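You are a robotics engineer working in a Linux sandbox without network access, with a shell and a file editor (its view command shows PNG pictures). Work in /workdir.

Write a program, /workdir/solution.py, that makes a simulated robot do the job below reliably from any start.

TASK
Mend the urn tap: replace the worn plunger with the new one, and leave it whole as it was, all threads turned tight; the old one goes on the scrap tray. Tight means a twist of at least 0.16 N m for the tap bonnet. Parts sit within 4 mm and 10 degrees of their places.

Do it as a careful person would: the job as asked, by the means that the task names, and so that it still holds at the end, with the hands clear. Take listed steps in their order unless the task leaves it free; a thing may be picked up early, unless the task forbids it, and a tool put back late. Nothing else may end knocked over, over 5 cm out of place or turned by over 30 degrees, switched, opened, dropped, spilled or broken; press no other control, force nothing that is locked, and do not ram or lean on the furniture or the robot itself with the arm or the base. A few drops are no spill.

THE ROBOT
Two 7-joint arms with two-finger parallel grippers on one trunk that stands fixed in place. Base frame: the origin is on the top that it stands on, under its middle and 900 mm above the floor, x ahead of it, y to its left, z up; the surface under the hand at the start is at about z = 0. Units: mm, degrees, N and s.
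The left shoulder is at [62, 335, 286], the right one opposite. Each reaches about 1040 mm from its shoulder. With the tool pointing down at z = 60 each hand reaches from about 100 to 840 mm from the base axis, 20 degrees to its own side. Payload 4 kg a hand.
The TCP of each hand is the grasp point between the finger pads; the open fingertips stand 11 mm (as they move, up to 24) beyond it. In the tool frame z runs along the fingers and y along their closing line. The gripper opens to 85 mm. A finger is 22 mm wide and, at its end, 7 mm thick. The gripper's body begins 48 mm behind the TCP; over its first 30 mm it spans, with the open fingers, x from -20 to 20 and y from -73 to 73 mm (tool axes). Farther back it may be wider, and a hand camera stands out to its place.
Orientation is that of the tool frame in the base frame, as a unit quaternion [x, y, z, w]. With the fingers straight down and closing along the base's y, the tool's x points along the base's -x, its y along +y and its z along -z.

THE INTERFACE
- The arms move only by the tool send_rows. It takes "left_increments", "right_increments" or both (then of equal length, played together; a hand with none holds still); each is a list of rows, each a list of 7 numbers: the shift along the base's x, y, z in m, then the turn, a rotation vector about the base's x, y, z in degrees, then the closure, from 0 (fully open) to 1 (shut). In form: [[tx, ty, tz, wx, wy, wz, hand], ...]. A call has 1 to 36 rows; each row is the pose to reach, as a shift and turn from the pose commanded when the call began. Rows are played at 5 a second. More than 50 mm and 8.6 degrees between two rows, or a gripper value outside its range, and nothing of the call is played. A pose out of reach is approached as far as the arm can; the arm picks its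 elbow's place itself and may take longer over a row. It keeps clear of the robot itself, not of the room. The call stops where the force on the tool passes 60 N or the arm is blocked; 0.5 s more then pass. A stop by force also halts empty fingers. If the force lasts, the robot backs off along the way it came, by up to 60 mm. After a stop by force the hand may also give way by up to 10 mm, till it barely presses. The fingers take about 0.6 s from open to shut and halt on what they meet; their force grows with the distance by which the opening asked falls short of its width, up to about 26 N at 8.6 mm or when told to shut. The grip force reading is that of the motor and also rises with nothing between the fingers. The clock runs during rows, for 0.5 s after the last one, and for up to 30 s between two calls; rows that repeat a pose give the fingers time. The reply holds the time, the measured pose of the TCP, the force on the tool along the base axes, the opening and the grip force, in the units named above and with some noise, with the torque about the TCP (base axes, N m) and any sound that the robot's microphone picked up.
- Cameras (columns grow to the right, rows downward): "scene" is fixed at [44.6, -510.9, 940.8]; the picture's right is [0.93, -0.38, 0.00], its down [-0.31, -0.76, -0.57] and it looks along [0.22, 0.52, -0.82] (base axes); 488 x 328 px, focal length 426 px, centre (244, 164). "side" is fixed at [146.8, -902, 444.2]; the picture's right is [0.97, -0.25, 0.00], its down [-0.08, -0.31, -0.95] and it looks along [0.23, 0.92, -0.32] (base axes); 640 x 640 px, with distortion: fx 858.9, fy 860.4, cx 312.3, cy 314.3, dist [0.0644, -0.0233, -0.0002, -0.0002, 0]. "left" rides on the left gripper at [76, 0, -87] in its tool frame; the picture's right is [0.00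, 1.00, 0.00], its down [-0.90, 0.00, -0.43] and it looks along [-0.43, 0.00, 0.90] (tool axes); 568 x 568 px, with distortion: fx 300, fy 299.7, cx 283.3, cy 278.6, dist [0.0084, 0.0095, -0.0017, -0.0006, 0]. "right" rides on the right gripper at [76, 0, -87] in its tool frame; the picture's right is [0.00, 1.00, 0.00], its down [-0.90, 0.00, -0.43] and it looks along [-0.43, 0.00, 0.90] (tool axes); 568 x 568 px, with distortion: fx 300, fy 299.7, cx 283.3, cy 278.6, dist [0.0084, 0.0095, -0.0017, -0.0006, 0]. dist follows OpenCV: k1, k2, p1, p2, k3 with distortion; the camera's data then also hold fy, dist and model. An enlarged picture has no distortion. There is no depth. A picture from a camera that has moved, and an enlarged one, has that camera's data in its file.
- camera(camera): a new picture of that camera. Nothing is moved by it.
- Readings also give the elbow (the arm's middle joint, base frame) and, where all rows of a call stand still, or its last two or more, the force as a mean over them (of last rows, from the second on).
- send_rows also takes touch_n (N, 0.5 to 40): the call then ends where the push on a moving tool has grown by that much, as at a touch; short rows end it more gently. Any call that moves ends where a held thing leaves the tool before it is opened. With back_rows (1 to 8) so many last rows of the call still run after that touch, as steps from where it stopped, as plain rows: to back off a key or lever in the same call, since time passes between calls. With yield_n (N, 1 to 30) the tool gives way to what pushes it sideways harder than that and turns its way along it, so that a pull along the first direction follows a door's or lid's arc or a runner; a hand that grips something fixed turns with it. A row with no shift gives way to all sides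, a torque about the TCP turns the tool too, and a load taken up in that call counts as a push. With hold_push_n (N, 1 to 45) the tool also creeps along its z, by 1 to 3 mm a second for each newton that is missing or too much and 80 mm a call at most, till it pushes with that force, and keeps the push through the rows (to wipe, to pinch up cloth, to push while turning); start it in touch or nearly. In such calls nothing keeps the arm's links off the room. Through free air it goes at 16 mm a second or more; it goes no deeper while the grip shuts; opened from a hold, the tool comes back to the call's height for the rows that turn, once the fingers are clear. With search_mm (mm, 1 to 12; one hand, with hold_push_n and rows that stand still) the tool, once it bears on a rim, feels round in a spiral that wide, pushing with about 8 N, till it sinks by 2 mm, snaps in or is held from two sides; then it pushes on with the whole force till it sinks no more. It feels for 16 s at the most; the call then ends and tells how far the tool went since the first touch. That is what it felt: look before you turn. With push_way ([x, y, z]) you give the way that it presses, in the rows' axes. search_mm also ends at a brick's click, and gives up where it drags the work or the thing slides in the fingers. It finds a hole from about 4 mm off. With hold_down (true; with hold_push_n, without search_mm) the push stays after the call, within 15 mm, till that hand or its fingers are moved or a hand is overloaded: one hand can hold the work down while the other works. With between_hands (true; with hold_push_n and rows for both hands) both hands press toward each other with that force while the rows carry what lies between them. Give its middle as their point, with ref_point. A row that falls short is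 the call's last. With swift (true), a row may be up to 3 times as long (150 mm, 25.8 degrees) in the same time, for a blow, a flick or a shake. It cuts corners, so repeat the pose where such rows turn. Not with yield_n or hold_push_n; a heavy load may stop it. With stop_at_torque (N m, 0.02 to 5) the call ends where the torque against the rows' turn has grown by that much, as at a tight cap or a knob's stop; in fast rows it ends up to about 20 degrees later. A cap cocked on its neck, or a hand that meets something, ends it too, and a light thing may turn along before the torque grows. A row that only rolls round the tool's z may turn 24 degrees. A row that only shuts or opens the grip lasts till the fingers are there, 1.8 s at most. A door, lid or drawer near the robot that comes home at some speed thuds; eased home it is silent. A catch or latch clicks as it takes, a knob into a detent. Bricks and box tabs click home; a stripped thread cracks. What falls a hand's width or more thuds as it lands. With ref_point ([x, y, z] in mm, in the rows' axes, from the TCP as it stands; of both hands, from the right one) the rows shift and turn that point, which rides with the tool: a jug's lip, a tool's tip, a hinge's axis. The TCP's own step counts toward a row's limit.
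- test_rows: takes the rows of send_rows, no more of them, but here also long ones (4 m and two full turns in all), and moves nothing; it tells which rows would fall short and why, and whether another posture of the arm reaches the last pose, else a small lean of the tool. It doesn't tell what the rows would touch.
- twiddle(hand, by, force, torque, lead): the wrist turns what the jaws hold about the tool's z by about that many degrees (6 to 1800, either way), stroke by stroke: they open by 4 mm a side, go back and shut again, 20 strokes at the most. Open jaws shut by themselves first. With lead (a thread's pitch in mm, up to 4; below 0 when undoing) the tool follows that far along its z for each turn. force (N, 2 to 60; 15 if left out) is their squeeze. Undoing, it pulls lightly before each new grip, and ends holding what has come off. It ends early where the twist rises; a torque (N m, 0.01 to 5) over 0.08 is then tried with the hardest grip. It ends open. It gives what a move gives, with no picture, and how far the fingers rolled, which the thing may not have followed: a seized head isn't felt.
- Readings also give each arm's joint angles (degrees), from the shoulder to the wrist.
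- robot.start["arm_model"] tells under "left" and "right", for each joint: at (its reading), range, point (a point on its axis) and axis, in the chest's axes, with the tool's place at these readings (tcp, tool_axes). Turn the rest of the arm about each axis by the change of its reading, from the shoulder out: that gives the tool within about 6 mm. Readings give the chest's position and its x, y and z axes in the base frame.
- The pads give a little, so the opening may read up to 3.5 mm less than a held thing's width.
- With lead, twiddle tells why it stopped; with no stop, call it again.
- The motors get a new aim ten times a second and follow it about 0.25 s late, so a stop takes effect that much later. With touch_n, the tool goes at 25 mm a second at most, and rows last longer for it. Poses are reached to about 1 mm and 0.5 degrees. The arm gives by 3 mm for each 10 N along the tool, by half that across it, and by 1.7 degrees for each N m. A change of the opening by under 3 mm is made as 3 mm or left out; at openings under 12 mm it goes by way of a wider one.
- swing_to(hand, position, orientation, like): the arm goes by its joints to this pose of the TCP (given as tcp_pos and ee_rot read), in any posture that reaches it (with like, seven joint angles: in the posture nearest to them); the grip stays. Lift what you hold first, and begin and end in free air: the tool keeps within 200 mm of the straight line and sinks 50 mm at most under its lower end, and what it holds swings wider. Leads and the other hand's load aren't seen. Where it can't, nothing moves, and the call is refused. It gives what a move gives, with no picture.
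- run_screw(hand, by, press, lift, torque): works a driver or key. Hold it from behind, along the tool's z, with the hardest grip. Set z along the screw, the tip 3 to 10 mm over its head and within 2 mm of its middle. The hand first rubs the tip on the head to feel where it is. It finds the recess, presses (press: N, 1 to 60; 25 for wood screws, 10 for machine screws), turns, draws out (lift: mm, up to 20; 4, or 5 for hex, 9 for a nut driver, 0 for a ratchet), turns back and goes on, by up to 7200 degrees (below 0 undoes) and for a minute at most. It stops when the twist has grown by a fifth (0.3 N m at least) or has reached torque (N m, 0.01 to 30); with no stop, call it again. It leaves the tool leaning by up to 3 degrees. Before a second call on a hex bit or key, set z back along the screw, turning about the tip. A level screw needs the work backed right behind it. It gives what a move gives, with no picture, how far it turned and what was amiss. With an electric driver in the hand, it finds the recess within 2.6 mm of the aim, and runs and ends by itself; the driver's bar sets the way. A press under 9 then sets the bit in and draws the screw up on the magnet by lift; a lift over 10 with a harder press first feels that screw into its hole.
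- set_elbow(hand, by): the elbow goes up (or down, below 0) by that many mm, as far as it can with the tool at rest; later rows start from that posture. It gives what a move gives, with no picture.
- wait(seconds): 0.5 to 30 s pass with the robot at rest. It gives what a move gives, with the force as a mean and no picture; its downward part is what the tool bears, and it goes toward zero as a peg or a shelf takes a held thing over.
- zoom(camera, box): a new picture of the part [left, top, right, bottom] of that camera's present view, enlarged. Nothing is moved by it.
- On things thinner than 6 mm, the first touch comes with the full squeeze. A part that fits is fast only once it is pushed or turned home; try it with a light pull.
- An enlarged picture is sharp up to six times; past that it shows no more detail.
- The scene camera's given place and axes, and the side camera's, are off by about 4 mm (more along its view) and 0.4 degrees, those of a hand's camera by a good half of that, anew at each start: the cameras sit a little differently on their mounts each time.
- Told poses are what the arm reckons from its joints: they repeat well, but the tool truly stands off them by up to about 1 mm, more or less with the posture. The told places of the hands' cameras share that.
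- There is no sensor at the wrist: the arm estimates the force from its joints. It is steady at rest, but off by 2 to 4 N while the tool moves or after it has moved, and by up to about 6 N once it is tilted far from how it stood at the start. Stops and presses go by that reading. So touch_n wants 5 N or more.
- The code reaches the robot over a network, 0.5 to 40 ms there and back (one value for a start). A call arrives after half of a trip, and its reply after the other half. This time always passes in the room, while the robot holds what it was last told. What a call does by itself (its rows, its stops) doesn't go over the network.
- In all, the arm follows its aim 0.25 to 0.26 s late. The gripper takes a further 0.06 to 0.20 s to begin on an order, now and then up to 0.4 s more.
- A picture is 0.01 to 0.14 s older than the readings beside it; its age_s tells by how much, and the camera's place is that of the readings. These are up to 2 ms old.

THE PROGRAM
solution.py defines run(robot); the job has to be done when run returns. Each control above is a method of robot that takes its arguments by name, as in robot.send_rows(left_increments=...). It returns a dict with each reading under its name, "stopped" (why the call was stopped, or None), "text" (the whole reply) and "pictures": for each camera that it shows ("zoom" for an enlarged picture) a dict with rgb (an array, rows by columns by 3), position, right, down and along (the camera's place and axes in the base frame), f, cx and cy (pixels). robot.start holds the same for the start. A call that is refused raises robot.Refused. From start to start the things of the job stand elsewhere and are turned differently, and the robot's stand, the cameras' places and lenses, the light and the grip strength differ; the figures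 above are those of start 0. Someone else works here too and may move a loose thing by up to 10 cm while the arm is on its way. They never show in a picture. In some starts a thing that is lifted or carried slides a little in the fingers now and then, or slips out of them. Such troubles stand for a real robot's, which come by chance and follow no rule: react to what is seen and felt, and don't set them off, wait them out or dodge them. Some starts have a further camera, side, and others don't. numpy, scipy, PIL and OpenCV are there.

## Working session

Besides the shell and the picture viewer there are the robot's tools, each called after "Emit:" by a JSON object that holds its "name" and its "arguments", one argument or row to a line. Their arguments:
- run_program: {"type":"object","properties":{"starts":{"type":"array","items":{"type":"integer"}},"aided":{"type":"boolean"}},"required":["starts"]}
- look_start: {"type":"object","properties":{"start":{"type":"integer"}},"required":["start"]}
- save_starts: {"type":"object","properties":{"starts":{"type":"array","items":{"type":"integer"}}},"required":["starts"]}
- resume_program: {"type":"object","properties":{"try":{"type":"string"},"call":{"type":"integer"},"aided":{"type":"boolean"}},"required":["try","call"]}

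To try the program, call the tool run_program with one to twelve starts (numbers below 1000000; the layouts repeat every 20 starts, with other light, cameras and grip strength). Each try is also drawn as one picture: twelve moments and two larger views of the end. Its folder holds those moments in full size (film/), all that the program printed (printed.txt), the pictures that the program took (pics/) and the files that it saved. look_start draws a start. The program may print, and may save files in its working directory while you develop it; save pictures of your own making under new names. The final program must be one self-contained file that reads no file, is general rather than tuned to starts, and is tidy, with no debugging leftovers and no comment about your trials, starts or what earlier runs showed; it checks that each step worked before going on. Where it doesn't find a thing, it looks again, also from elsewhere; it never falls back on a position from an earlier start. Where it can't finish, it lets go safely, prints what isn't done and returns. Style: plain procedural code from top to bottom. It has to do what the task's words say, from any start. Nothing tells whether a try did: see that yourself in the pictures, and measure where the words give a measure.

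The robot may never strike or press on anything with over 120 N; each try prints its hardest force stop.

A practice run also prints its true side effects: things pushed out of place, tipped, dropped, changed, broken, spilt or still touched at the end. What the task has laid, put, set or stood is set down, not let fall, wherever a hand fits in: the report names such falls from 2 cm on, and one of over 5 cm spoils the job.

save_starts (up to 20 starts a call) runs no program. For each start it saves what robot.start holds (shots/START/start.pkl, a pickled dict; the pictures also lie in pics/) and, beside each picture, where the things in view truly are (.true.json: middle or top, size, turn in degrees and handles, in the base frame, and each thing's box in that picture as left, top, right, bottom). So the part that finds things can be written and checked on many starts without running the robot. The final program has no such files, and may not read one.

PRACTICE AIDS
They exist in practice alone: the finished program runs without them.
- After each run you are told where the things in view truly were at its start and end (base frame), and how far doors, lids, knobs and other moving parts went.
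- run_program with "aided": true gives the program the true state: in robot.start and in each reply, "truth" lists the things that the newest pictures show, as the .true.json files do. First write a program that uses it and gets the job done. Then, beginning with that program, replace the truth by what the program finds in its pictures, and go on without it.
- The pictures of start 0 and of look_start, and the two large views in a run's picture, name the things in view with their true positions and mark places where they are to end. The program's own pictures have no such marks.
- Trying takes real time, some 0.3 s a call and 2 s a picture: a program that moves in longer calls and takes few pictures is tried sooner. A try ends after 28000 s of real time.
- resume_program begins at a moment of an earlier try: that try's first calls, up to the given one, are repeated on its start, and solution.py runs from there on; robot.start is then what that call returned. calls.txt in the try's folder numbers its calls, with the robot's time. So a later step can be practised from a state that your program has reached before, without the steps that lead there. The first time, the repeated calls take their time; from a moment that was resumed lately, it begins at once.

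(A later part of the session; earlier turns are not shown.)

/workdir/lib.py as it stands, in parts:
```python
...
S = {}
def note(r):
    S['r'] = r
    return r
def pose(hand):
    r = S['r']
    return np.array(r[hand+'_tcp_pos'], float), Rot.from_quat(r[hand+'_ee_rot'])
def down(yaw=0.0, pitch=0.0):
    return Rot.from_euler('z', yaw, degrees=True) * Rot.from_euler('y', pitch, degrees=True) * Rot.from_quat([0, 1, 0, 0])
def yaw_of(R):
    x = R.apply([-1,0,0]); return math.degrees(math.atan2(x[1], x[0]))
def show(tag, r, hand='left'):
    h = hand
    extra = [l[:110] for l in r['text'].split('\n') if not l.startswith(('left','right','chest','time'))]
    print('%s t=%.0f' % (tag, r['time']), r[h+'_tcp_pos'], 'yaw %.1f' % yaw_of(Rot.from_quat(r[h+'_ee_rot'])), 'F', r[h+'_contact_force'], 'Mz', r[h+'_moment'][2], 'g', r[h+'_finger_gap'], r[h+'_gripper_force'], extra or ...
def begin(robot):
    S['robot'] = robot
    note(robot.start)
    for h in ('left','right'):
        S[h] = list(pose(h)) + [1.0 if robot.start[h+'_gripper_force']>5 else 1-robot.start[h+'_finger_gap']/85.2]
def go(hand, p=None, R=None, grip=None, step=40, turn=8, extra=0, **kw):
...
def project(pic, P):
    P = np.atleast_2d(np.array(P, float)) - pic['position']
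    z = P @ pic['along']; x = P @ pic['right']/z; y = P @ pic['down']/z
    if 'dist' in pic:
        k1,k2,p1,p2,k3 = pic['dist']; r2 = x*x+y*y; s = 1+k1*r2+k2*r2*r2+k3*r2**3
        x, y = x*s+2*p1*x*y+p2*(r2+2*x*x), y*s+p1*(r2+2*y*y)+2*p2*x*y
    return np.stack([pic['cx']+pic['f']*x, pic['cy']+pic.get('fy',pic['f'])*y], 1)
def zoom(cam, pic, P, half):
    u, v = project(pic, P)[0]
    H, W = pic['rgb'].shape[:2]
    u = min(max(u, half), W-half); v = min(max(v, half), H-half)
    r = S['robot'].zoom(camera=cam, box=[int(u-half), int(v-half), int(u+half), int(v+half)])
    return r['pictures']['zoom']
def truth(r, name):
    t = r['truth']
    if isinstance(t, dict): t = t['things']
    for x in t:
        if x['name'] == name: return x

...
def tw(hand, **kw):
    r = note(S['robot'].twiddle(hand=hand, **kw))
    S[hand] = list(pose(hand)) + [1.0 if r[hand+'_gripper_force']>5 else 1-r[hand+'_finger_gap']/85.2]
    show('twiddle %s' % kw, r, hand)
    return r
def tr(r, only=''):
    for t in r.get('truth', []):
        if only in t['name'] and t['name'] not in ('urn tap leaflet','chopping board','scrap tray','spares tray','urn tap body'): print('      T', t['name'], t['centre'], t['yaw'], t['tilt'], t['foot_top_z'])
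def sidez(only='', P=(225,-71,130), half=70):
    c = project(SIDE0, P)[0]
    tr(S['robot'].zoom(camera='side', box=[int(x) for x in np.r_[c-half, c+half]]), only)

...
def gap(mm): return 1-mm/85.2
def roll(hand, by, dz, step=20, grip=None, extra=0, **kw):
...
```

Emit:
{"name": "resume_program", "arguments": {
  "try": "006_start0",
  "call": 122,
  "aided": true
}}

```text
start 0: the program ran to its end; ended at 324 s after 27 calls; force stops 0; side effects: ut bonnet is still touched; picture: runs/007_start0/film.png
truly, at the start (base frame, mm): urn tap body middle [239.0, -68.0, 50.0], turned -77.0 degrees; new plunger middle [267.0, 158.0, 40.0], turned -91.0 degrees; tap bonnet middle [225.0, -71.0, 135.0], turned -77.0 degrees; scrap tray middle [281.0, -260.0, 15.0], turned 36.0 degrees; urn tap leaflet middle [662.0, 120.0, 133.0], turned -85.0 degrees; chopping board middle [650.0, -320.0, 7.0], turned 90.0 degrees; spares tray middle [267.0, 178.0, 9.0], turned -91.0 degrees
truly, at the end (base frame, mm): urn tap body middle [239.0, -68.0, 50.0], turned -77.0 degrees; new plunger middle [225.0, -72.0, 102.0], turned -90.0 degrees; tap spring middle [224.0, -70.0, 105.0], turned -78.0 degrees; tap bonnet middle [225.0, -71.0, 138.0], turned 4.0 degrees; worn plunger middle [280.0, -260.0, 40.0], turned -77.0 degrees; scrap tray middle [281.0, -260.0, 15.0], turned 36.0 degrees; spares tray middle [267.0, 178.0, 9.0], turned -91.0 degrees; chopping board middle [650.0, -320.0, 7.0], turned 90.0 degrees
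eft hand): the torque grew by the amount asked; the commanded pose is now the measured one']
      T tap bonnet [225.0, -71.0, 143.0] -96.0 0 [98.0, 188.0]
grip t=276 [224.5, -71.3, 148.3] yaw -99.7 F [-4.3, 2.2, 0.3] Mz 0.34 g 42.0 25.5 
turn t=280 [224.7, -71.2, 146.8] yaw 80.2 F [-4.0, 0.9, 0.3] Mz 0.45 g 42.0 25.5 
      T tap bonnet [225.0, -71.0, 141.0] 84.0 0 [96.0, 186.0]
grip t=286 [224.4, -71.0, 147.3] yaw -99.7 F [-3.7, 1.5, 2.3] Mz 0.26 g 42.0 26.0 
turn t=292 [224.3, -71.3, 145.8] yaw 80.0 F [-3.3, 2.8, 2.6] Mz 0.11 g 42.0 25.8 
      T tap bonnet [225.0, -71.0, 140.0] -96.0 0 [95.0, 185.0]
grip t=298 [224.6, -71.7, 145.6] yaw -99.8 F [-5.5, 1.2, -1.4] Mz 0.34 g 42.0 25.4 
turn t=302 [224.6, -70.8, 144.1] yaw 80.2 F [-4.1, 2.0, -1.2] Mz 0.33 g 42.0 25.7 
      T tap bonnet [225.0, -71.0, 139.0] 84.0 0 [94.0, 184.0]
grip t=308 [224.5, -71.3, 143.9] yaw -99.7 F [-4.6, 1.2, -1.2] Mz 0.22 g 42.0 25.8 
turn t=311 [224.4, -71.2, 143.6] yaw -156.0 F [-2.9, 0.9, -0.7] Mz 0.24 g 42.0 25.9 ['stopped in row 7 (left hand): the torque grew by the amount asked; the commanded pose is now the measured one']
      T tap bonnet [225.0, -71.0, 139.0] 27.0 0 [94.0, 184.0]
      T tap bonnet [225.0, -71.0, 139.0] 27.0 0 [94.0, 184.0]
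wait t=312 [224.4, -71.2, 143.6] yaw -156.0 F [-2.6, 0.7, -0.9] Mz 0.27 g 42.0 25.7 
more t=314 [224.4, -71.2, 143.5] yaw -158.8 F [-3.1, -0.3, -0.3] Mz 0.22 g 42.0 25.3 
      T tap bonnet [225.0, -71.0, 139.0] 25.0 0 [94.0, 184.0]
more t=315 [224.4, -71.2, 143.5] yaw -162.1 F [-2.1, 0.0, 0.5] Mz 0.21 g 42.0 25.5 
      T tap bonnet [225.0, -71.0, 139.0] 21.0 0 [94.0, 184.0]
more t=317 [224.4, -71.1, 143.5] yaw -165.1 F [-2.3, 0.7, 0.6] Mz 0.19 g 42.0 26.0 
      T tap bonnet [225.0, -71.0, 139.0] 18.0 0 [94.0, 184.0]
more t=318 [224.4, -71.1, 143.5] yaw -168.0 F [-2.0, -0.1, 1.2] Mz 0.18 g 42.0 25.6 
      T tap bonnet [225.0, -71.0, 138.0] 16.0 0 [93.0, 183.0]
more t=320 [224.4, -71.1, 143.4] yaw -170.8 F [-2.1, 0.1, 0.9] Mz 0.24 g 42.0 25.9 
      T tap bonnet [225.0, -71.0, 138.0] 13.0 0 [93.0, 183.0]
more t=321 [224.4, -71.1, 143.4] yaw -174.0 F [-1.0, 0.5, 0.4] Mz 0.27 g 42.0 25.3 
      T tap bonnet [225.0, -71.0, 138.0] 9.0 0 [93.0, 183.0]
more t=323 [224.4, -71.1, 143.4] yaw -176.8 F [-1.9, -0.2, 0.9] Mz 0.46 g 42.0 25.7 
      T tap bonnet [225.0, -71.0, 138.0] 7.0 0 [93.0, 183.0]
more t=324 [224.4, -71.1, 143.4] yaw -179.9 F [-1.9, 0.1, 0.5] Mz 0.29 g 42.0 25.8 
      T tap bonnet [225.0, -71.0, 138.0] 4.0 0 [93.0, 183.0]
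```

```bash
cd /workdir; cat runs/007_start0/printed.txt | head -24
```

```text
turn t=271 [225.1, -71.6, 147.9] yaw 155.0 F [-1.9, 0.4, -1.3] Mz 0.15 g 41.2 25.3 ['stopped in row 2 (left hand): the torque grew by the amount asked; the commanded pose is now the measured one']
      T tap bonnet [225.0, -71.0, 143.0] -96.0 0 [98.0, 188.0]
grip t=276 [224.5, -71.3, 148.3] yaw -99.7 F [-4.3, 2.2, 0.3] Mz 0.34 g 42.0 25.5 
turn t=280 [224.7, -71.2, 146.8] yaw 80.2 F [-4.0, 0.9, 0.3] Mz 0.45 g 42.0 25.5 
      T tap bonnet [225.0, -71.0, 141.0] 84.0 0 [96.0, 186.0]
grip t=286 [224.4, -71.0, 147.3] yaw -99.7 F [-3.7, 1.5, 2.3] Mz 0.26 g 42.0 26.0 
turn t=292 [224.3, -71.3, 145.8] yaw 80.0 F [-3.3, 2.8, 2.6] Mz 0.11 g 42.0 25.8 
      T tap bonnet [225.0, -71.0, 140.0] -96.0 0 [95.0, 185.0]
grip t=298 [224.6, -71.7, 145.6] yaw -99.8 F [-5.5, 1.2, -1.4] Mz 0.34 g 42.0 25.4 
turn t=302 [224.6, -70.8, 144.1] yaw 80.2 F [-4.1, 2.0, -1.2] Mz 0.33 g 42.0 25.7 
      T tap bonnet [225.0, -71.0, 139.0] 84.0 0 [94.0, 184.0]
grip t=308 [224.5, -71.3, 143.9] yaw -99.7 F [-4.6, 1.2, -1.2] Mz 0.22 g 42.0 25.8 
turn t=311 [224.4, -71.2, 143.6] yaw -156.0 F [-2.9, 0.9, -0.7] Mz 0.24 g 42.0 25.9 ['stopped in row 7 (left hand): the torque grew by the amount asked; the commanded pose is now the measured one']
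      T tap bonnet [225.0, -71.0, 139.0] 27.0 0 [94.0, 184.0]
      T tap bonnet [225.0, -71.0, 139.0] 27.0 0 [94.0, 184.0]
wait t=312 [224.4, -71.2, 143.6] yaw -156.0 F [-2.6, 0.7, -0.9] Mz 0.27 g 42.0 25.7 
more t=314 [224.4, -71.2, 143.5] yaw -158.8 F [-3.1, -0.3, -0.3] Mz 0.22 g 42.0 25.3 
      T tap bonnet [225.0, -71.0, 139.0] 25.0 0 [94.0, 184.0]
more t=315 [224.4, -71.2, 143.5] yaw -162.1 F [-2.1, 0.0, 0.5] Mz 0.21 g 42.0 25.5 
      T tap bonnet [225.0, -71.0, 139.0] 21.0 0 [94.0, 184.0]
more t=317 [224.4, -71.1, 143.5] yaw -165.1 F [-2.3, 0.7, 0.6] Mz 0.19 g 42.0 26.0 
      T tap bonnet [225.0, -71.0, 139.0] 18.0 0 [94.0, 184.0]
more t=318 [224.4, -71.1, 143.5] yaw -168.0 F [-2.0, -0.1, 1.2] Mz 0.18 g 42.0 25.6 
      T tap bonnet [225.0, -71.0, 138.0] 16.0 0 [93.0, 183.0]
```

```bash
cd /workdir; tail -1 runs/007_start0/calls.txt; cat > body.py <<'EOF'
def run(robot):
    begin(robot)
    h='left'
    for by in (-200,-200):
        go(h, grip=gap(56))
        roll(h, 260-yaw_of(S[h][1])%360, 0, step=24)
        r = go(h, grip=1, extra=1)
        r = roll(h, by, by/360*2.5, step=10); show('turn', r); tr(r,'bonnet')
    go(h, grip=gap(56))
    roll(h, 240-yaw_of(S[h][1])%360, 0, step=24)
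    r = go(h, grip=1, extra=1)
    for i in range(22):
        r = roll(h, -5, 0, step=2.5, extra=3)
        t = truth(r,'tap bonnet')
        print('cmd %.1f got %.1f Mz %.2f Fz %.1f'%(yaw_of(S[h][1]), yaw_of(pose(h)[1]), r['left_moment'][2], r['left_contact_force'][2]), t['yaw'], t['foot_top_z'], truth(r,'urn tap body')['yaw'], [l for l in r['text'].split('\n') if not l.startswith(('left','right','chest','time'))])
EOF
cat lib.py body.py > solution.py
```

```text
149 324.3 s send_rows
```

Emit:
{"name": "resume_program", "arguments": {
  "try": "007_start0",
  "call": 149,
  "aided": true
}}

```text
start 0: the program ran to its end; ended at 383 s after 33 calls; force stops 0; side effects: ut bonnet is still touched; picture: runs/008_start0/film.png
truly, at the start (base frame, mm): urn tap body middle [239.0, -68.0, 50.0], turned -77.0 degrees; new plunger middle [267.0, 158.0, 40.0], turned -91.0 degrees; tap bonnet middle [225.0, -71.0, 135.0], turned -77.0 degrees; scrap tray middle [281.0, -260.0, 15.0], turned 36.0 degrees; urn tap leaflet middle [662.0, 120.0, 133.0], turned -85.0 degrees; chopping board middle [650.0, -320.0, 7.0], turned 90.0 degrees; spares tray middle [267.0, 178.0, 9.0], turned -91.0 degrees
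truly, at the end (base frame, mm): urn tap body middle [239.0, -68.0, 50.0], turned -77.0 degrees; tap bonnet middle [225.0, -71.0, 135.0], turned -80.0 degrees; worn plunger middle [280.0, -260.0, 40.0], turned -77.0 degrees; scrap tray middle [281.0, -260.0, 15.0], turned 36.0 degrees; spares tray middle [267.0, 178.0, 9.0], turned -91.0 degrees; chopping board middle [650.0, -320.0, 7.0], turned 90.0 degrees
turn t=333 [224.4, -70.9, 142.2] yaw 59.6 F [-3.0, 1.2, 0.1] Mz 0.33 g 40.8 25.7 
      T tap bonnet [225.0, -71.0, 137.0] 163.0 0 [92.0, 182.0]
turn t=344 [224.5, -71.1, 140.6] yaw 59.9 F [-2.1, 2.7, 0.4] Mz 0.33 g 41.6 25.2 
      T tap bonnet [225.0, -71.0, 136.0] -36.0 0 [91.0, 181.0]
cmd -125.0 got -125.3 Mz 0.36 Fz 0.3 -42.0 [91.0, 181.0] -77.0 []
cmd -130.0 got -129.8 Mz 0.27 Fz -0.2 -46.0 [91.0, 181.0] -77.0 []
cmd -135.0 got -135.2 Mz 0.29 Fz 0.8 -52.0 [91.0, 181.0] -77.0 []
cmd -140.0 got -140.0 Mz 0.29 Fz 0.6 -57.0 [90.0, 181.0] -77.0 []
cmd -145.0 got -144.8 Mz 0.38 Fz -0.4 -62.0 [90.0, 180.0] -77.0 []
cmd -150.0 got -149.7 Mz 0.49 Fz 0.1 -66.0 [90.0, 180.0] -77.0 []
cmd -155.0 got -154.5 Mz 0.67 Fz 0.3 -71.0 [90.0, 180.0] -77.0 []
cmd -160.0 got -159.7 Mz 0.64 Fz -0.1 -76.0 [90.0, 180.0] -77.0 []
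cmd -165.0 got -164.3 Mz 0.87 Fz 1.1 -80.0 [90.0, 180.0] -77.0 []
cmd -170.0 got -169.3 Mz 0.69 Fz 0.1 -80.0 [90.0, 180.0] -77.0 []
cmd -175.0 got -174.6 Mz 0.74 Fz 0.5 -80.0 [90.0, 180.0] -77.0 []
cmd -180.0 got -179.7 Mz 0.64 Fz -0.3 -80.0 [90.0, 180.0] -77.0 []
cmd 175.0 got 175.4 Mz 0.67 Fz -0.6 -80.0 [90.0, 180.0] -77.0 []
cmd 170.0 got 171.2 Mz 0.87 Fz -1.3 -80.0 [90.0, 180.0] -77.0 []
cmd 165.0 got 165.6 Mz 0.92 Fz 0.2 -80.0 [90.0, 180.0] -77.0 []
cmd 160.0 got 160.7 Mz 0.81 Fz 0.8 -80.0 [90.0, 180.0] -77.0 []
cmd 155.0 got 155.4 Mz 0.59 Fz 2.5 -80.0 [90.0, 180.0] -77.0 []
cmd 150.0 got 150.5 Mz 0.62 Fz 0.4 -80.0 [90.0, 180.0] -77.0 []
cmd 145.0 got 145.6 Mz 0.48 Fz 2.1 -80.0 [90.0, 180.0] -77.0 []
cmd 140.0 got 141.0 Mz 0.88 Fz 2.2 -80.0 [90.0, 180.0] -77.0 []
cmd 135.0 got 135.7 Mz 0.87 Fz 0.9 -80.0 [90.0, 180.0] -77.0 []
cmd 130.0 got 130.6 Mz 0.70 Fz -0.6 -80.0 [90.0, 180.0] -77.0 []
```

```bash
cd /workdir; sed -n 150,162p runs/008_start0/calls.txt; cat > body.py <<'EOF'
def run(robot):
    begin(robot)
    h='left'
    r = tw(h, by=360, force=30, lead=2.5, torque=0.25); tr(r,'bonnet'); print(r['text'][-400:]); sidez('bonnet')
    r = tw(h, by=60, force=30, lead=2.5, torque=0.25); tr(r,'bonnet'); print(r['text'][-200:])
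    r = tw(h, by=60, force=30, lead=2.5, torque=0.35); tr(r,'bonnet'); print(r['text'][-200:])
    r = tw(h, by=60, force=30, lead=2.5, torque=0.8); tr(r,'bonnet'); print(r['text'][-200:])
EOF
cat lib.py body.py > solution.py
```

```text
150 325.2 s send_rows
151 326.9 s send_rows
152 328.7 s send_rows
153 333.2 s send_rows
154 334.3 s send_rows
155 337.9 s send_rows
156 339.2 s send_rows
157 343.8 s send_rows
158 344.9 s send_rows
159 348.1 s send_rows
160 349.4 s send_rows
161 350.9 s send_rows
162 352.4 s send_rows
```

Emit:
{"name": "resume_program", "arguments": {
  "try": "008_start0",
  "call": 153,
  "aided": true
}}

```text
start 0: the program ran to its end; ended at 394 s after 5 calls; force stops 0; side effects: none; picture: runs/009_start0/film.png
truly, at the start (base frame, mm): urn tap body middle [239.0, -68.0, 50.0], turned -77.0 degrees; new plunger middle [267.0, 158.0, 40.0], turned -91.0 degrees; tap bonnet middle [225.0, -71.0, 135.0], turned -77.0 degrees; scrap tray middle [281.0, -260.0, 15.0], turned 36.0 degrees; urn tap leaflet middle [662.0, 120.0, 133.0], turned -85.0 degrees; chopping board middle [650.0, -320.0, 7.0], turned 90.0 degrees; spares tray middle [267.0, 178.0, 9.0], turned -91.0 degrees
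truly, at the end (base frame, mm): urn tap body middle [239.0, -68.0, 50.0], turned -77.0 degrees; tap bonnet middle [225.0, -71.0, 135.0], turned -80.0 degrees; worn plunger middle [280.0, -260.0, 40.0], turned -77.0 degrees; scrap tray middle [281.0, -260.0, 15.0], turned 36.0 degrees; spares tray middle [267.0, 178.0, 9.0], turned -91.0 degrees; chopping board middle [650.0, -320.0, 7.0], turned 90.0 degrees
twiddle {'by': 360, 'force': 30, 'lead': 2.5, 'torque': 0.25} t=362 [224.6, -70.9, 141.1] yaw 61.1 F [-2.3, 2.1, -1.1] Mz 0.39 g 60.8 0.1 ['fingers rolled: 224.0', 'strokes: 4', 'stopped: the twist at the wrist rose to the torque asked for']
      T tap bonnet [225.0, -71.0, 135.0] -75.0 0 [90.0, 180.0]
ce: [2.02, 0.78, 0.14]
right_moment: [-0.15, 0.32, -0.02]
right_finger_gap: 85.2
right_gripper_force: 0.1
right_joint angles: [-62.2, 28.0, -92.4, 96.1, 28.0, 85.6, 147.2]
right_elbow: [138.9, -505.9, 660.1]
chest position: [-0.0, 0.1, 285.7]
chest axes: [[1.0, 0.0, 0.0], [0.0, 1.0, 0.0], [0.0, 0.0, 1.0]]
fingers rolled: 224.0
strokes: 4
stopped: the twist at the wrist rose to the torque asked for
      T tap bonnet [225.0, -71.0, 135.0] -75.0 0 [90.0, 180.0]
twiddle {'by': 60, 'force': 30, 'lead': 2.5, 'torque': 0.25} t=374 [224.3, -71.6, 140.9] yaw 58.9 F [-2.0, 1.0, -0.8] Mz 0.21 g 60.8 0.1 ['fingers rolled: 2.0', 'strokes: 2', 'stopped: the twist at the wrist rose to the torque asked for']
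      T tap bonnet [225.0, -71.0, 135.0] -78.0 0 [90.0, 180.0]
9, 660.1]
chest position: [-0.0, 0.1, 285.7]
chest axes: [[1.0, 0.0, 0.0], [0.0, 1.0, 0.0], [0.0, 0.0, 1.0]]
fingers rolled: 2.0
strokes: 2
stopped: the twist at the wrist rose to the torque asked for
twiddle {'by': 60, 'force': 30, 'lead': 2.5, 'torque': 0.35} t=386 [224.2, -71.7, 141.0] yaw 55.1 F [-2.4, 0.6, -0.7] Mz 0.17 g 61.2 0.1 ['fingers rolled: 2.0', 'strokes: 2', 'stopped: the twist at the wrist rose to the torque asked for']
      T tap bonnet [225.0, -71.0, 135.0] -80.0 0 [90.0, 180.0]
9, 660.1]
chest position: [-0.0, 0.1, 285.7]
chest axes: [[1.0, 0.0, 0.0], [0.0, 1.0, 0.0], [0.0, 0.0, 1.0]]
fingers rolled: 2.0
strokes: 2
stopped: the twist at the wrist rose to the torque asked for
twiddle {'by': 60, 'force': 30, 'lead': 2.5, 'torque': 0.8} t=394 [223.5, -71.2, 141.7] yaw -4.8 F [-3.2, 1.9, 0.1] Mz 0.21 g 61.2 0.1 ['fingers rolled: 60.0', 'strokes: 1']
      T tap bonnet [225.0, -71.0, 135.0] -80.0 0 [90.0, 180.0]
, -92.4, 96.1, 28.0, 85.6, 147.2]
right_elbow: [138.9, -505.9, 660.1]
chest position: [-0.0, 0.1, 285.7]
chest axes: [[1.0, 0.0, 0.0], [0.0, 1.0, 0.0], [0.0, 0.0, 1.0]]
fingers rolled: 60.0
strokes: 1
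```

```bash
cd /workdir; grep "twiddle\|  T " runs/009_start0/printed.txt
```

```text
twiddle {'by': 360, 'force': 30, 'lead': 2.5, 'torque': 0.25} t=362 [224.6, -70.9, 141.1] yaw 61.1 F [-2.3, 2.1, -1.1] Mz 0.39 g 60.8 0.1 ['fingers rolled: 224.0', 'strokes: 4', 'stopped: the twist at the wrist rose to the torque asked for']
      T tap bonnet [225.0, -71.0, 135.0] -75.0 0 [90.0, 180.0]
      T tap bonnet [225.0, -71.0, 135.0] -75.0 0 [90.0, 180.0]
twiddle {'by': 60, 'force': 30, 'lead': 2.5, 'torque': 0.25} t=374 [224.3, -71.6, 140.9] yaw 58.9 F [-2.0, 1.0, -0.8] Mz 0.21 g 60.8 0.1 ['fingers rolled: 2.0', 'strokes: 2', 'stopped: the twist at the wrist rose to the torque asked for']
      T tap bonnet [225.0, -71.0, 135.0] -78.0 0 [90.0, 180.0]
twiddle {'by': 60, 'force': 30, 'lead': 2.5, 'torque': 0.35} t=386 [224.2, -71.7, 141.0] yaw 55.1 F [-2.4, 0.6, -0.7] Mz 0.17 g 61.2 0.1 ['fingers rolled: 2.0', 'strokes: 2', 'stopped: the twist at the wrist rose to the torque asked for']
      T tap bonnet [225.0, -71.0, 135.0] -80.0 0 [90.0, 180.0]
twiddle {'by': 60, 'force': 30, 'lead': 2.5, 'torque': 0.8} t=394 [223.5, -71.2, 141.7] yaw -4.8 F [-3.2, 1.9, 0.1] Mz 0.21 g 61.2 0.1 ['fingers rolled: 60.0', 'strokes: 1']
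      T tap bonnet [225.0, -71.0, 135.0] -80.0 0 [90.0, 180.0]
```

```bash
cd /workdir; sed -n 116,122p runs/006_start0/calls.txt; cat > body.py <<'EOF'
def run(robot):
    begin(robot)
    h='left'
    roll(h, 70, 0)
    go(h, [225,-71,205], extra=1)
    r = go(h, [225,-71,140], step=3, touch_n=7); show('bonnet', r); tr(r,'bonnet')
    for i in range(8):
        r = roll(h, -20, -0.14, step=10); show('turn', r); tr(r,'bonnet')
    for i in range(5):
        go(h, grip=gap(56))
        roll(h, 260-yaw_of(S[h][1])%360, 0, step=24)
        r = go(h, grip=1, extra=1)
        r = roll(h, -180, -1.25, step=20); show('turn', r); tr(r,'bonnet')
    r = tw(h, by=500, force=30, lead=2.5, torque=0.3); tr(r,'bonnet')
EOF
cat lib.py body.py > solution.py
```

```text
116 260.1 s send_rows
117 261.6 s send_rows
118 263.3 s send_rows
119 263.3 s zoom
120 268.3 s send_rows
121 268.3 s zoom
122 269.8 s wait
```

Emit:
{"name": "resume_program", "arguments": {
  "try": "006_start0",
  "call": 119,
  "aided": true
}}

```text
start 0: the program ran to its end; ended at 333 s after 32 calls; force stops 0; side effects: none; picture: runs/010_start0/film.png
truly, at the start (base frame, mm): urn tap body middle [239.0, -68.0, 50.0], turned -77.0 degrees; new plunger middle [267.0, 158.0, 40.0], turned -91.0 degrees; tap bonnet middle [225.0, -71.0, 135.0], turned -77.0 degrees; scrap tray middle [281.0, -260.0, 15.0], turned 36.0 degrees; urn tap leaflet middle [662.0, 120.0, 133.0], turned -85.0 degrees; chopping board middle [650.0, -320.0, 7.0], turned 90.0 degrees; spares tray middle [267.0, 178.0, 9.0], turned -91.0 degrees
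truly, at the end (base frame, mm): urn tap body middle [239.0, -68.0, 50.0], turned -77.0 degrees; new plunger middle [225.0, -72.0, 102.0], turned -90.0 degrees; tap spring middle [224.0, -70.0, 105.0], turned -78.0 degrees; tap bonnet middle [224.0, -71.0, 135.0], turned -9.0 degrees; worn plunger middle [280.0, -260.0, 40.0], turned -77.0 degrees; scrap tray middle [281.0, -260.0, 15.0], turned 36.0 degrees; spares tray middle [267.0, 178.0, 9.0], turned -91.0 degrees; chopping board middle [650.0, -320.0, 7.0], turned 90.0 degrees
bonnet t=270 [224.7, -70.9, 147.9] yaw -119.9 F [-1.6, 1.5, 1.5] Mz 0.39 g 41.2 25.8 ['stopped in row 21 (left hand): the force on the tool changed by as much as was asked; the commanded pose now l']
      T tap bonnet [224.0, -71.0, 143.0] -10.0 0 [98.0, 188.0]
turn t=271 [224.8, -71.1, 147.8] yaw -139.8 F [-3.9, 0.8, 0.3] Mz 0.3 g 41.2 25.6 
      T tap bonnet [225.0, -71.0, 143.0] -30.0 0 [98.0, 188.0]
turn t=272 [224.9, -71.2, 147.7] yaw -159.9 F [-1.0, -1.3, -0.3] Mz 0.31 g 41.2 25.7 
      T tap bonnet [224.0, -71.0, 143.0] -50.0 0 [98.0, 188.0]
turn t=273 [224.9, -71.4, 147.5] yaw -179.7 F [-2.1, -0.8, -0.9] Mz 0.34 g 41.2 26.2 
      T tap bonnet [224.0, -71.0, 142.0] -70.0 0 [97.0, 187.0]
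turn t=274 [224.9, -71.6, 147.6] yaw 160.2 F [-3.5, -2.4, 0.0] Mz 0.21 g 41.2 25.4 
      T tap bonnet [224.0, -71.0, 142.0] -90.0 0 [97.0, 187.0]
turn t=275 [224.9, -71.7, 147.4] yaw 140.4 F [-2.7, -1.6, -1.9] Mz 0.29 g 41.2 25.8 
      T tap bonnet [225.0, -71.0, 142.0] -110.0 0 [97.0, 187.0]
turn t=276 [224.7, -71.9, 147.3] yaw 120.0 F [-2.3, -1.8, -0.4] Mz 0.28 g 41.2 25.7 
      T tap bonnet [225.0, -71.0, 142.0] -130.0 0 [97.0, 187.0]
turn t=277 [224.6, -71.9, 147.2] yaw 100.1 F [-3.9, -1.1, -0.2] Mz 0.43 g 41.2 26.0 
      T tap bonnet [224.0, -71.0, 142.0] -150.0 0 [97.0, 187.0]
turn t=278 [224.4, -72.0, 146.9] yaw 80.0 F [-4.1, -1.1, -0.2] Mz 0.27 g 41.2 25.3 
      T tap bonnet [225.0, -71.0, 142.0] -170.0 0 [97.0, 187.0]
turn t=286 [224.2, -71.8, 146.0] yaw 79.9 F [-6.0, 0.1, -1.7] Mz 0.26 g 41.2 25.2 
      T tap bonnet [225.0, -71.0, 140.0] 9.0 0 [95.0, 185.0]
turn t=295 [224.5, -71.9, 144.8] yaw 79.7 F [-6.9, 0.3, -0.3] Mz 0.26 g 41.2 25.5 
      T tap bonnet [225.0, -71.0, 139.0] -172.0 0 [94.0, 184.0]
turn t=304 [224.5, -71.8, 144.0] yaw 79.7 F [-5.9, -0.9, -0.1] Mz 0.51 g 40.8 26.2 
      T tap bonnet [225.0, -71.0, 138.0] 6.0 0 [93.0, 183.0]
turn t=312 [224.3, -72.0, 142.2] yaw 79.4 F [-6.3, -1.2, 0.0] Mz 0.4 g 40.8 25.6 
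      T tap bonnet [225.0, -71.0, 137.0] -174.0 0 [92.0, 182.0]
turn t=321 [224.4, -71.8, 141.2] yaw 80.2 F [-6.2, 0.3, -1.8] Mz 0.58 g 40.4 26.2 
      T tap bonnet [225.0, -71.0, 135.0] 5.0 0 [90.0, 180.0]
twiddle {'by': 500, 'force': 30, 'lead': 2.5, 'torque': 0.3} t=333 [224.2, -71.5, 141.0] yaw 65.8 F [-0.8, -1.0, -0.5] Mz 0.2 g 60.8 0.0 ['fingers rolled: 1.0', 'strokes: 2', 'stopped: the twist at the wrist rose to the torque asked for']
      T tap bonnet [224.0, -71.0, 135.0] -9.0 0 [90.0, 180.0]
```

```bash
cd /workdir; python3 -c "
import pickle
for i in range(20):
    s=pickle.load(open(f'shots/{i}/start.pkl','rb')); print(i,s['left_joint angles'],s['right_joint angles'],s['left_ee_rot'],s['right_ee_rot'],s['chest position'],s['pictures']['left']['f'],s['pictures']['left']['rgb'].shape)
" | head -8
cat >> lib.py <<'EOF'
import json
def log(tag, hand, r, pic):
    S['n'] = S.get('n', 0)+1
    name = 'd%03d_%s' % (S['n'], tag)
    cv2.imwrite(name+'.png', pic['rgb'][:,:,::-1])
    d = {k:(v.tolist() if hasattr(v,'tolist') else v) for k,v in pic.items() if k!='rgb'}
    d.update(hand=hand, tcp=r[hand+'_tcp_pos'], quat=r[hand+'_ee_rot'], gap=r[hand+'_finger_gap'], truth=r.get('truth'))
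    json.dump(d, open(name+'.json','w'))
def snap(tag, h):
    r = note(S['robot'].camera(camera=h)); S['intr'+h] = r['pictures'][h]
    log(tag, h, r, r['pictures'][h]); know(r); return r
def know(r):
    for t in r.get('truth', []):
        old = S.setdefault('T', {}).get(t['name'])
        if old and t['name'] in ('scrap tray','spares tray','urn tap body','chopping board','urn tap leaflet') and np.linalg.norm(np.array(old['centre'])-t['centre'])>3:
            print('!! MOVED', t['name'], old['centre'], t['centre'], old['yaw'], t['yaw'], 't', r['time'])
        S['T'][t['name']] = t
def close(tag, h, P, size):
    p, R = pose(h)
    pic = dict(S['intr'+h]); pic['position'] = p+R.apply([76,0,-87]); pic['right'] = R.apply([0,1,0]); pic['down'] = R.apply([-.903,0,-.43]); pic['along'] = R.apply([-.43,0,.903])
    half = max(48, size*pic['f']/((np.array(P)-pic['position'])@pic['along']))
    u, v = np.clip(project(pic, P)[0], half, 568-half)
    r = note(S['robot'].zoom(camera=h, box=[int(u-half), int(v-half), int(u-half)+int(2*half), int(v-half)+int(2*half)]))
    log(tag, h, r, r['pictures']['zoom']); know(r); return r
def xy(name): return np.array(S['T'][name]['centre'][:2])
EOF
cat > body.py <<'EOF'
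class Lost(Exception): pass
def at(p, z): return [p[0], p[1], z]
def carry(h, name, p, **kw):
    t0 = S['r']['time']
    r = go(h, p, **kw); know(r)
    t = truth(r, name)
    if t:
        q, R = pose(h); off = R.inv().apply(np.array(t['centre'])-q).round(1)
        old = S.get('off')
        if old is not None and (np.linalg.norm(old[0]-off) > 2 or abs(old[1]-t['tilt'])>2): print('!! SLID', name, old, off, t['tilt'], 't', t0, r['time'], 'tcp', q)
        S['off'] = (off, t['tilt'])
    if (r['stopped'] and 'changed by as much' not in r['stopped']) or r[h+'_finger_gap'] < 5:
        print('!! STOP', name, r['stopped'], 't0', t0); show('   ', r, h); tr(r, name)
        r = note(S['robot'].wait(seconds=3)); show('   ', r, h); tr(r, name)
        snap('lost', h); tr(S['r'], name)
        go(h, [pose(h)[0][0]+30, pose(h)[0][1], 300], grip=0); snap('lost2', h); tr(S['r'], name)
        raise Lost()
    return r
def take(h, name, z, opening):
    p = xy(name); top = S['T'][name]['foot_top_z'][1]
    go(h, at(p, 225), grip=gap(opening)); go(h, at(p, top+45), extra=1)
    close('over_'+name.replace(' ','_'), h, at(p, top-20), 45)
    if name == 'new plunger' and np.linalg.norm(xy(name)-p) > 3: print('!! MOVED new', p, xy(name))
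    if np.linalg.norm(xy(name)-p) > 3:
        print('!! MOVED', name, p, xy(name)); snap('moved', h); p = xy(name); go(h, at(p, top+45), extra=1)
    go(h, at(p, z), step=20, extra=1)
    r = go(h, grip=1, extra=1); show('grip '+name, r, h); S['off'] = None
    carry(h, name, at(p, z))
    return p
def put(h, name, p, z, opening, force=7):
    carry(h, name, at(p, z+12), extra=1)
    r = carry(h, name, at(p, z-10), step=3, touch_n=force); show('put '+name, r, h)
    r = go(h, grip=gap(opening), extra=1); tr(r, name)
    go(h, at(p, 225))
def away(h):
    s = 1 if h == 'left' else -1
    go(h, at(S[h][0], max(260, S[h][0][2]))); go(h, [330, s*480, 330], down(179))
def run(robot):
    try: job(robot)
    except Lost: pass
def job(robot):
    begin(robot); know(robot.start)
    for h in ('left','right'): S['intr'+h] = robot.start['pictures'][h]
    go('right', [330,-480,330], down(90)); go('right', R=down(179))
    go('left', [330,120,380], down(90)); go('left', [330,0,380], down(179), extra=1)
    snap('survey', 'left')
    T = S['T']; tap = xy('tap bonnet'); yaw0 = T['tap bonnet']['yaw']
    def clear(p, more):
        ds = [np.linalg.norm(p-xy('urn tap body'))-90, np.linalg.norm(p-xy('scrap tray'))-95, np.linalg.norm(p-xy('new plunger'))-90, np.linalg.norm(p)-130, np.linalg.norm(p-[60,330])-110, np.linalg.norm(p-[60,-330])-110, p[0]-80]
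        for n in ('urn tap leaflet','chopping board'):
            if n in T:
                q = Rot.from_euler('z', -T[n]['yaw'], degrees=True).apply(at(p-xy(n),0))[:2]
                ds.append(np.linalg.norm(np.maximum(np.abs(q)-np.array(T[n]['size'][:2])/2, 0))-20)
        return min(ds+[np.linalg.norm(p-m)-40 for m in more])
    spots = []
    for k in range(2):
        c = [tap+r*np.array([math.cos(a), math.sin(a)]) for r in range(120,260,10) for a in np.arange(0,6.28,.1)]
        spots.append(max(c, key=lambda p: min(clear(p, spots), 55)-0.1*np.linalg.norm(p-tap)))
    print('spots', spots, [clear(p, []) for p in spots])
    h = 'left'
    for yaw, z in ((179,225),(85,225),(85,290),(175,290),(265,290),(265,225)):
        go(h, at(tap, z), down(yaw), extra=1); close('cal', h, at(tap, 150), 45)
        if np.linalg.norm(xy('tap bonnet')-tap) > 3: print('!! MOVED tap'); tap = xy('tap bonnet')
    for i in range(7):
        go(h, grip=gap(58))
        roll(h, 85-yaw_of(S[h][1])%360, 0, step=24)
        if i == 0: go(h, at(tap, 140), step=20, extra=1)
        go(h, grip=1, extra=1)
        r = roll(h, 180, 1.25, step=15); know(r)
        if i in (0,6): show('undo', r); tr(r, 'bonnet')
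        if i >= 5:
            z = S[h][0][2]
            r = go(h, at(tap, z+4), step=2, extra=2); show('pull', r); tr(r, 'bonnet')
            if r['left_contact_force'][2] > -6: break
            go(h, at(tap, z))
    S['off'] = None
    carry(h, 'tap bonnet', S[h][0]); carry(h, 'tap bonnet', at(tap, 205), step=15)
    close('held_tap_bonnet', h, at(tap, 205), 60)
    carry(h, 'tap bonnet', at(spots[0], 205), R=down(179))
    put(h, 'tap bonnet', spots[0], 50, 62)
    go(h, at(tap, 225)); snap('open', h)
    take(h, 'tap spring', 128, 40)
    carry(h, 'tap spring', at(tap, 190), step=15); close('held_tap_spring', h, at(tap, 168), 35)
    carry(h, 'tap spring', at(spots[1], 190)); put(h, 'tap spring', spots[1], 40, 40)
    away('left'); h = 'right'
    take(h, 'worn plunger', 135, 40)
    carry(h, 'worn plunger', at(tap, 185), step=10); close('held_worn', h, at(tap, 150), 45)
    carry(h, 'worn plunger', at(xy('scrap tray'), 185), extra=1); snap('tray', h)
    carry(h, 'worn plunger', at(xy('scrap tray'), 185))
    put(h, 'worn plunger', xy('scrap tray'), 73, 40); close('scrapped', h, at(xy('scrap tray'), 30), 90)
    away('right'); h = 'left'
    go(h, at(tap, 225)); go(h, at(tap, 160), extra=1); close('empty', h, at(tap, 100), 35); go(h, at(tap, 225))
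    go(h, at(xy('new plunger'), 225)); snap('spares', h)
    p = take(h, 'new plunger', 73, 40)
    carry(h, 'new plunger', at(p, 110), step=15); carry(h, 'new plunger', at(p, 185)); carry(h, 'new plunger', at(tap, 185), extra=1)
    close('held_new_plunger', h, at(tap, 140), 50)
    carry(h, 'new plunger', at(tap, 175))
    r = carry(h, 'new plunger', at(tap, 125), step=3, touch_n=16); show('insert', r); go(h, grip=gap(40), extra=1); go(h, at(tap, 183), extra=1)
    close('fitted_new', h, at(tap, 118), 45); tr(S['r'], 'new'); go(h, at(tap, 225))
    go(h, at(xy('tap spring'), 225)); snap('parked', h)
    p = take(h, 'tap spring', 40, 40)
    carry(h, 'tap spring', at(p, 190)); carry(h, 'tap spring', at(tap, 190), extra=1); close('held_tap_spring', h, at(tap, 160), 40)
    r = carry(h, 'tap spring', at(tap, 120), step=3, touch_n=7); show('spring on', r); go(h, grip=gap(40), extra=1); go(h, at(tap, 183), extra=1)
    close('fitted_spring', h, at(tap, 118), 45); tr(S['r'], 'spring'); go(h, at(tap, 225))
    go(h, at(xy('tap bonnet'), 225)); snap('parked', h)
    p = take(h, 'tap bonnet', 50, 62)
    carry(h, 'tap bonnet', at(p, 205))
    d = (yaw0-3-S['T']['tap bonnet']['yaw']+90) % 180-90
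    carry(h, 'tap bonnet', at(tap, 205), R=down(179+d), extra=1); close('held_tap_bonnet', h, at(tap, 195), 60)
    r = carry(h, 'tap bonnet', at(tap, 140), step=3, touch_n=7); show('bonnet on', r); tr(r, 'bonnet')
    left = 1080-50
    while left > 1:
        by = min(left, yaw_of(S[h][1])%360-80); left -= by
        r = roll(h, -by, -by/360*2.5, step=15)
        go(h, grip=gap(58)); roll(h, (260 if left > 1 else 200)-yaw_of(S[h][1])%360, 0, step=24)
        if left > 1: go(h, grip=1, extra=1)
    r = tw(h, by=200, force=30, lead=2.5, torque=0.3); tr(r, 'bonnet'); print('yaw0', yaw0)
    go(h, at(tap, 225)); close('done', h, at(tap, 150), 45)
EOF
cat lib.py body.py > solution.py
```

```text
0 [17.3, 34.7, -20.6, 63.8, 11.6, 83.5, 144.2] [-46.2, 32.1, -82.6, 88.3, 31.7, 87.4, 143.4] [0.0, 1.0, 0.0, 0.0] [0.0, 1.0, 0.001, 0.0] [-0.0, 0.1, 285.7] 300.0 (568, 568, 3)
1 [-2.2, 3.7, -15.9, 98.5, 1.0, 78.0, 166.1] [34.9, 26.6, -4.0, 61.4, 1.7, 92.1, 141.5] [0.0, 1.0, 0.0, 0.0] [0.001, 1.0, 0.0, -0.001] [0.0, -0.1, 285.8] 300.0 (568, 568, 3)
2 [12.5, 34.7, -29.6, 60.6, 16.3, 88.3, 141.9] [26.5, 25.5, 63.6, 85.8, -22.9, 82.8, -142.3] [-0.001, 1.0, 0.0, 0.0] [0.0, 1.0, 0.0, 0.0] [0.1, 0.1, 285.9] 300.0 (568, 568, 3)
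3 [8.5, 4.2, -25.4, 93.5, 1.7, 82.5, 145.7] [13.2, 3.8, -20.3, 88.1, 1.3, 88.3, 146.5] [-0.003, 1.0, -0.002, 0.002] [0.0, 1.0, 0.0, 0.0] [0.2, 0.1, 286.0] 300.0 (568, 568, 3)
4 [26.6, 13.2, -16.5, 84.9, 3.7, 82.4, 136.7] [-50.5, 38.5, -91.6, 93.6, 38.8, 88.1, 137.2] [-0.003, 1.0, -0.001, 0.0] [-0.002, 1.0, -0.002, 0.003] [-0.0, -0.0, 285.7] 300.0 (568, 568, 3)
5 [124.6, -39.9, 68.5, 103.4, 36.7, 92.9, 120.4] [21.3, 22.1, -16.6, 74.5, 6.2, 84.2, 142.6] [-0.001, 1.0, 0.0, 0.0] [0.0, 1.0, 0.0, 0.0] [-0.1, -0.1, 285.9] 300.0 (568, 568, 3)
6 [4.7, 19.0, -30.4, 87.6, 9.9, 75.8, 143.9] [119.2, -32.3, 73.2, 103.6, 30.8, 87.2, 129.5] [0.0, 1.0, -0.001, 0.002] [0.0, 1.0, 0.0, 0.0] [0.0, 0.0, 285.7] 300.0 (568, 568, 3)
7 [21.3, 23.3, -19.8, 64.9, 7.8, 93.0, 140.7] [25.4, 28.7, 60.9, 78.8, -24.8, 86.6, -146.2] [-0.001, 1.0, 0.0, 0.001] [-0.001, 1.0, 0.0, 0.0] [0.2, -0.1, 285.7] 300.0 (568, 568, 3)
```

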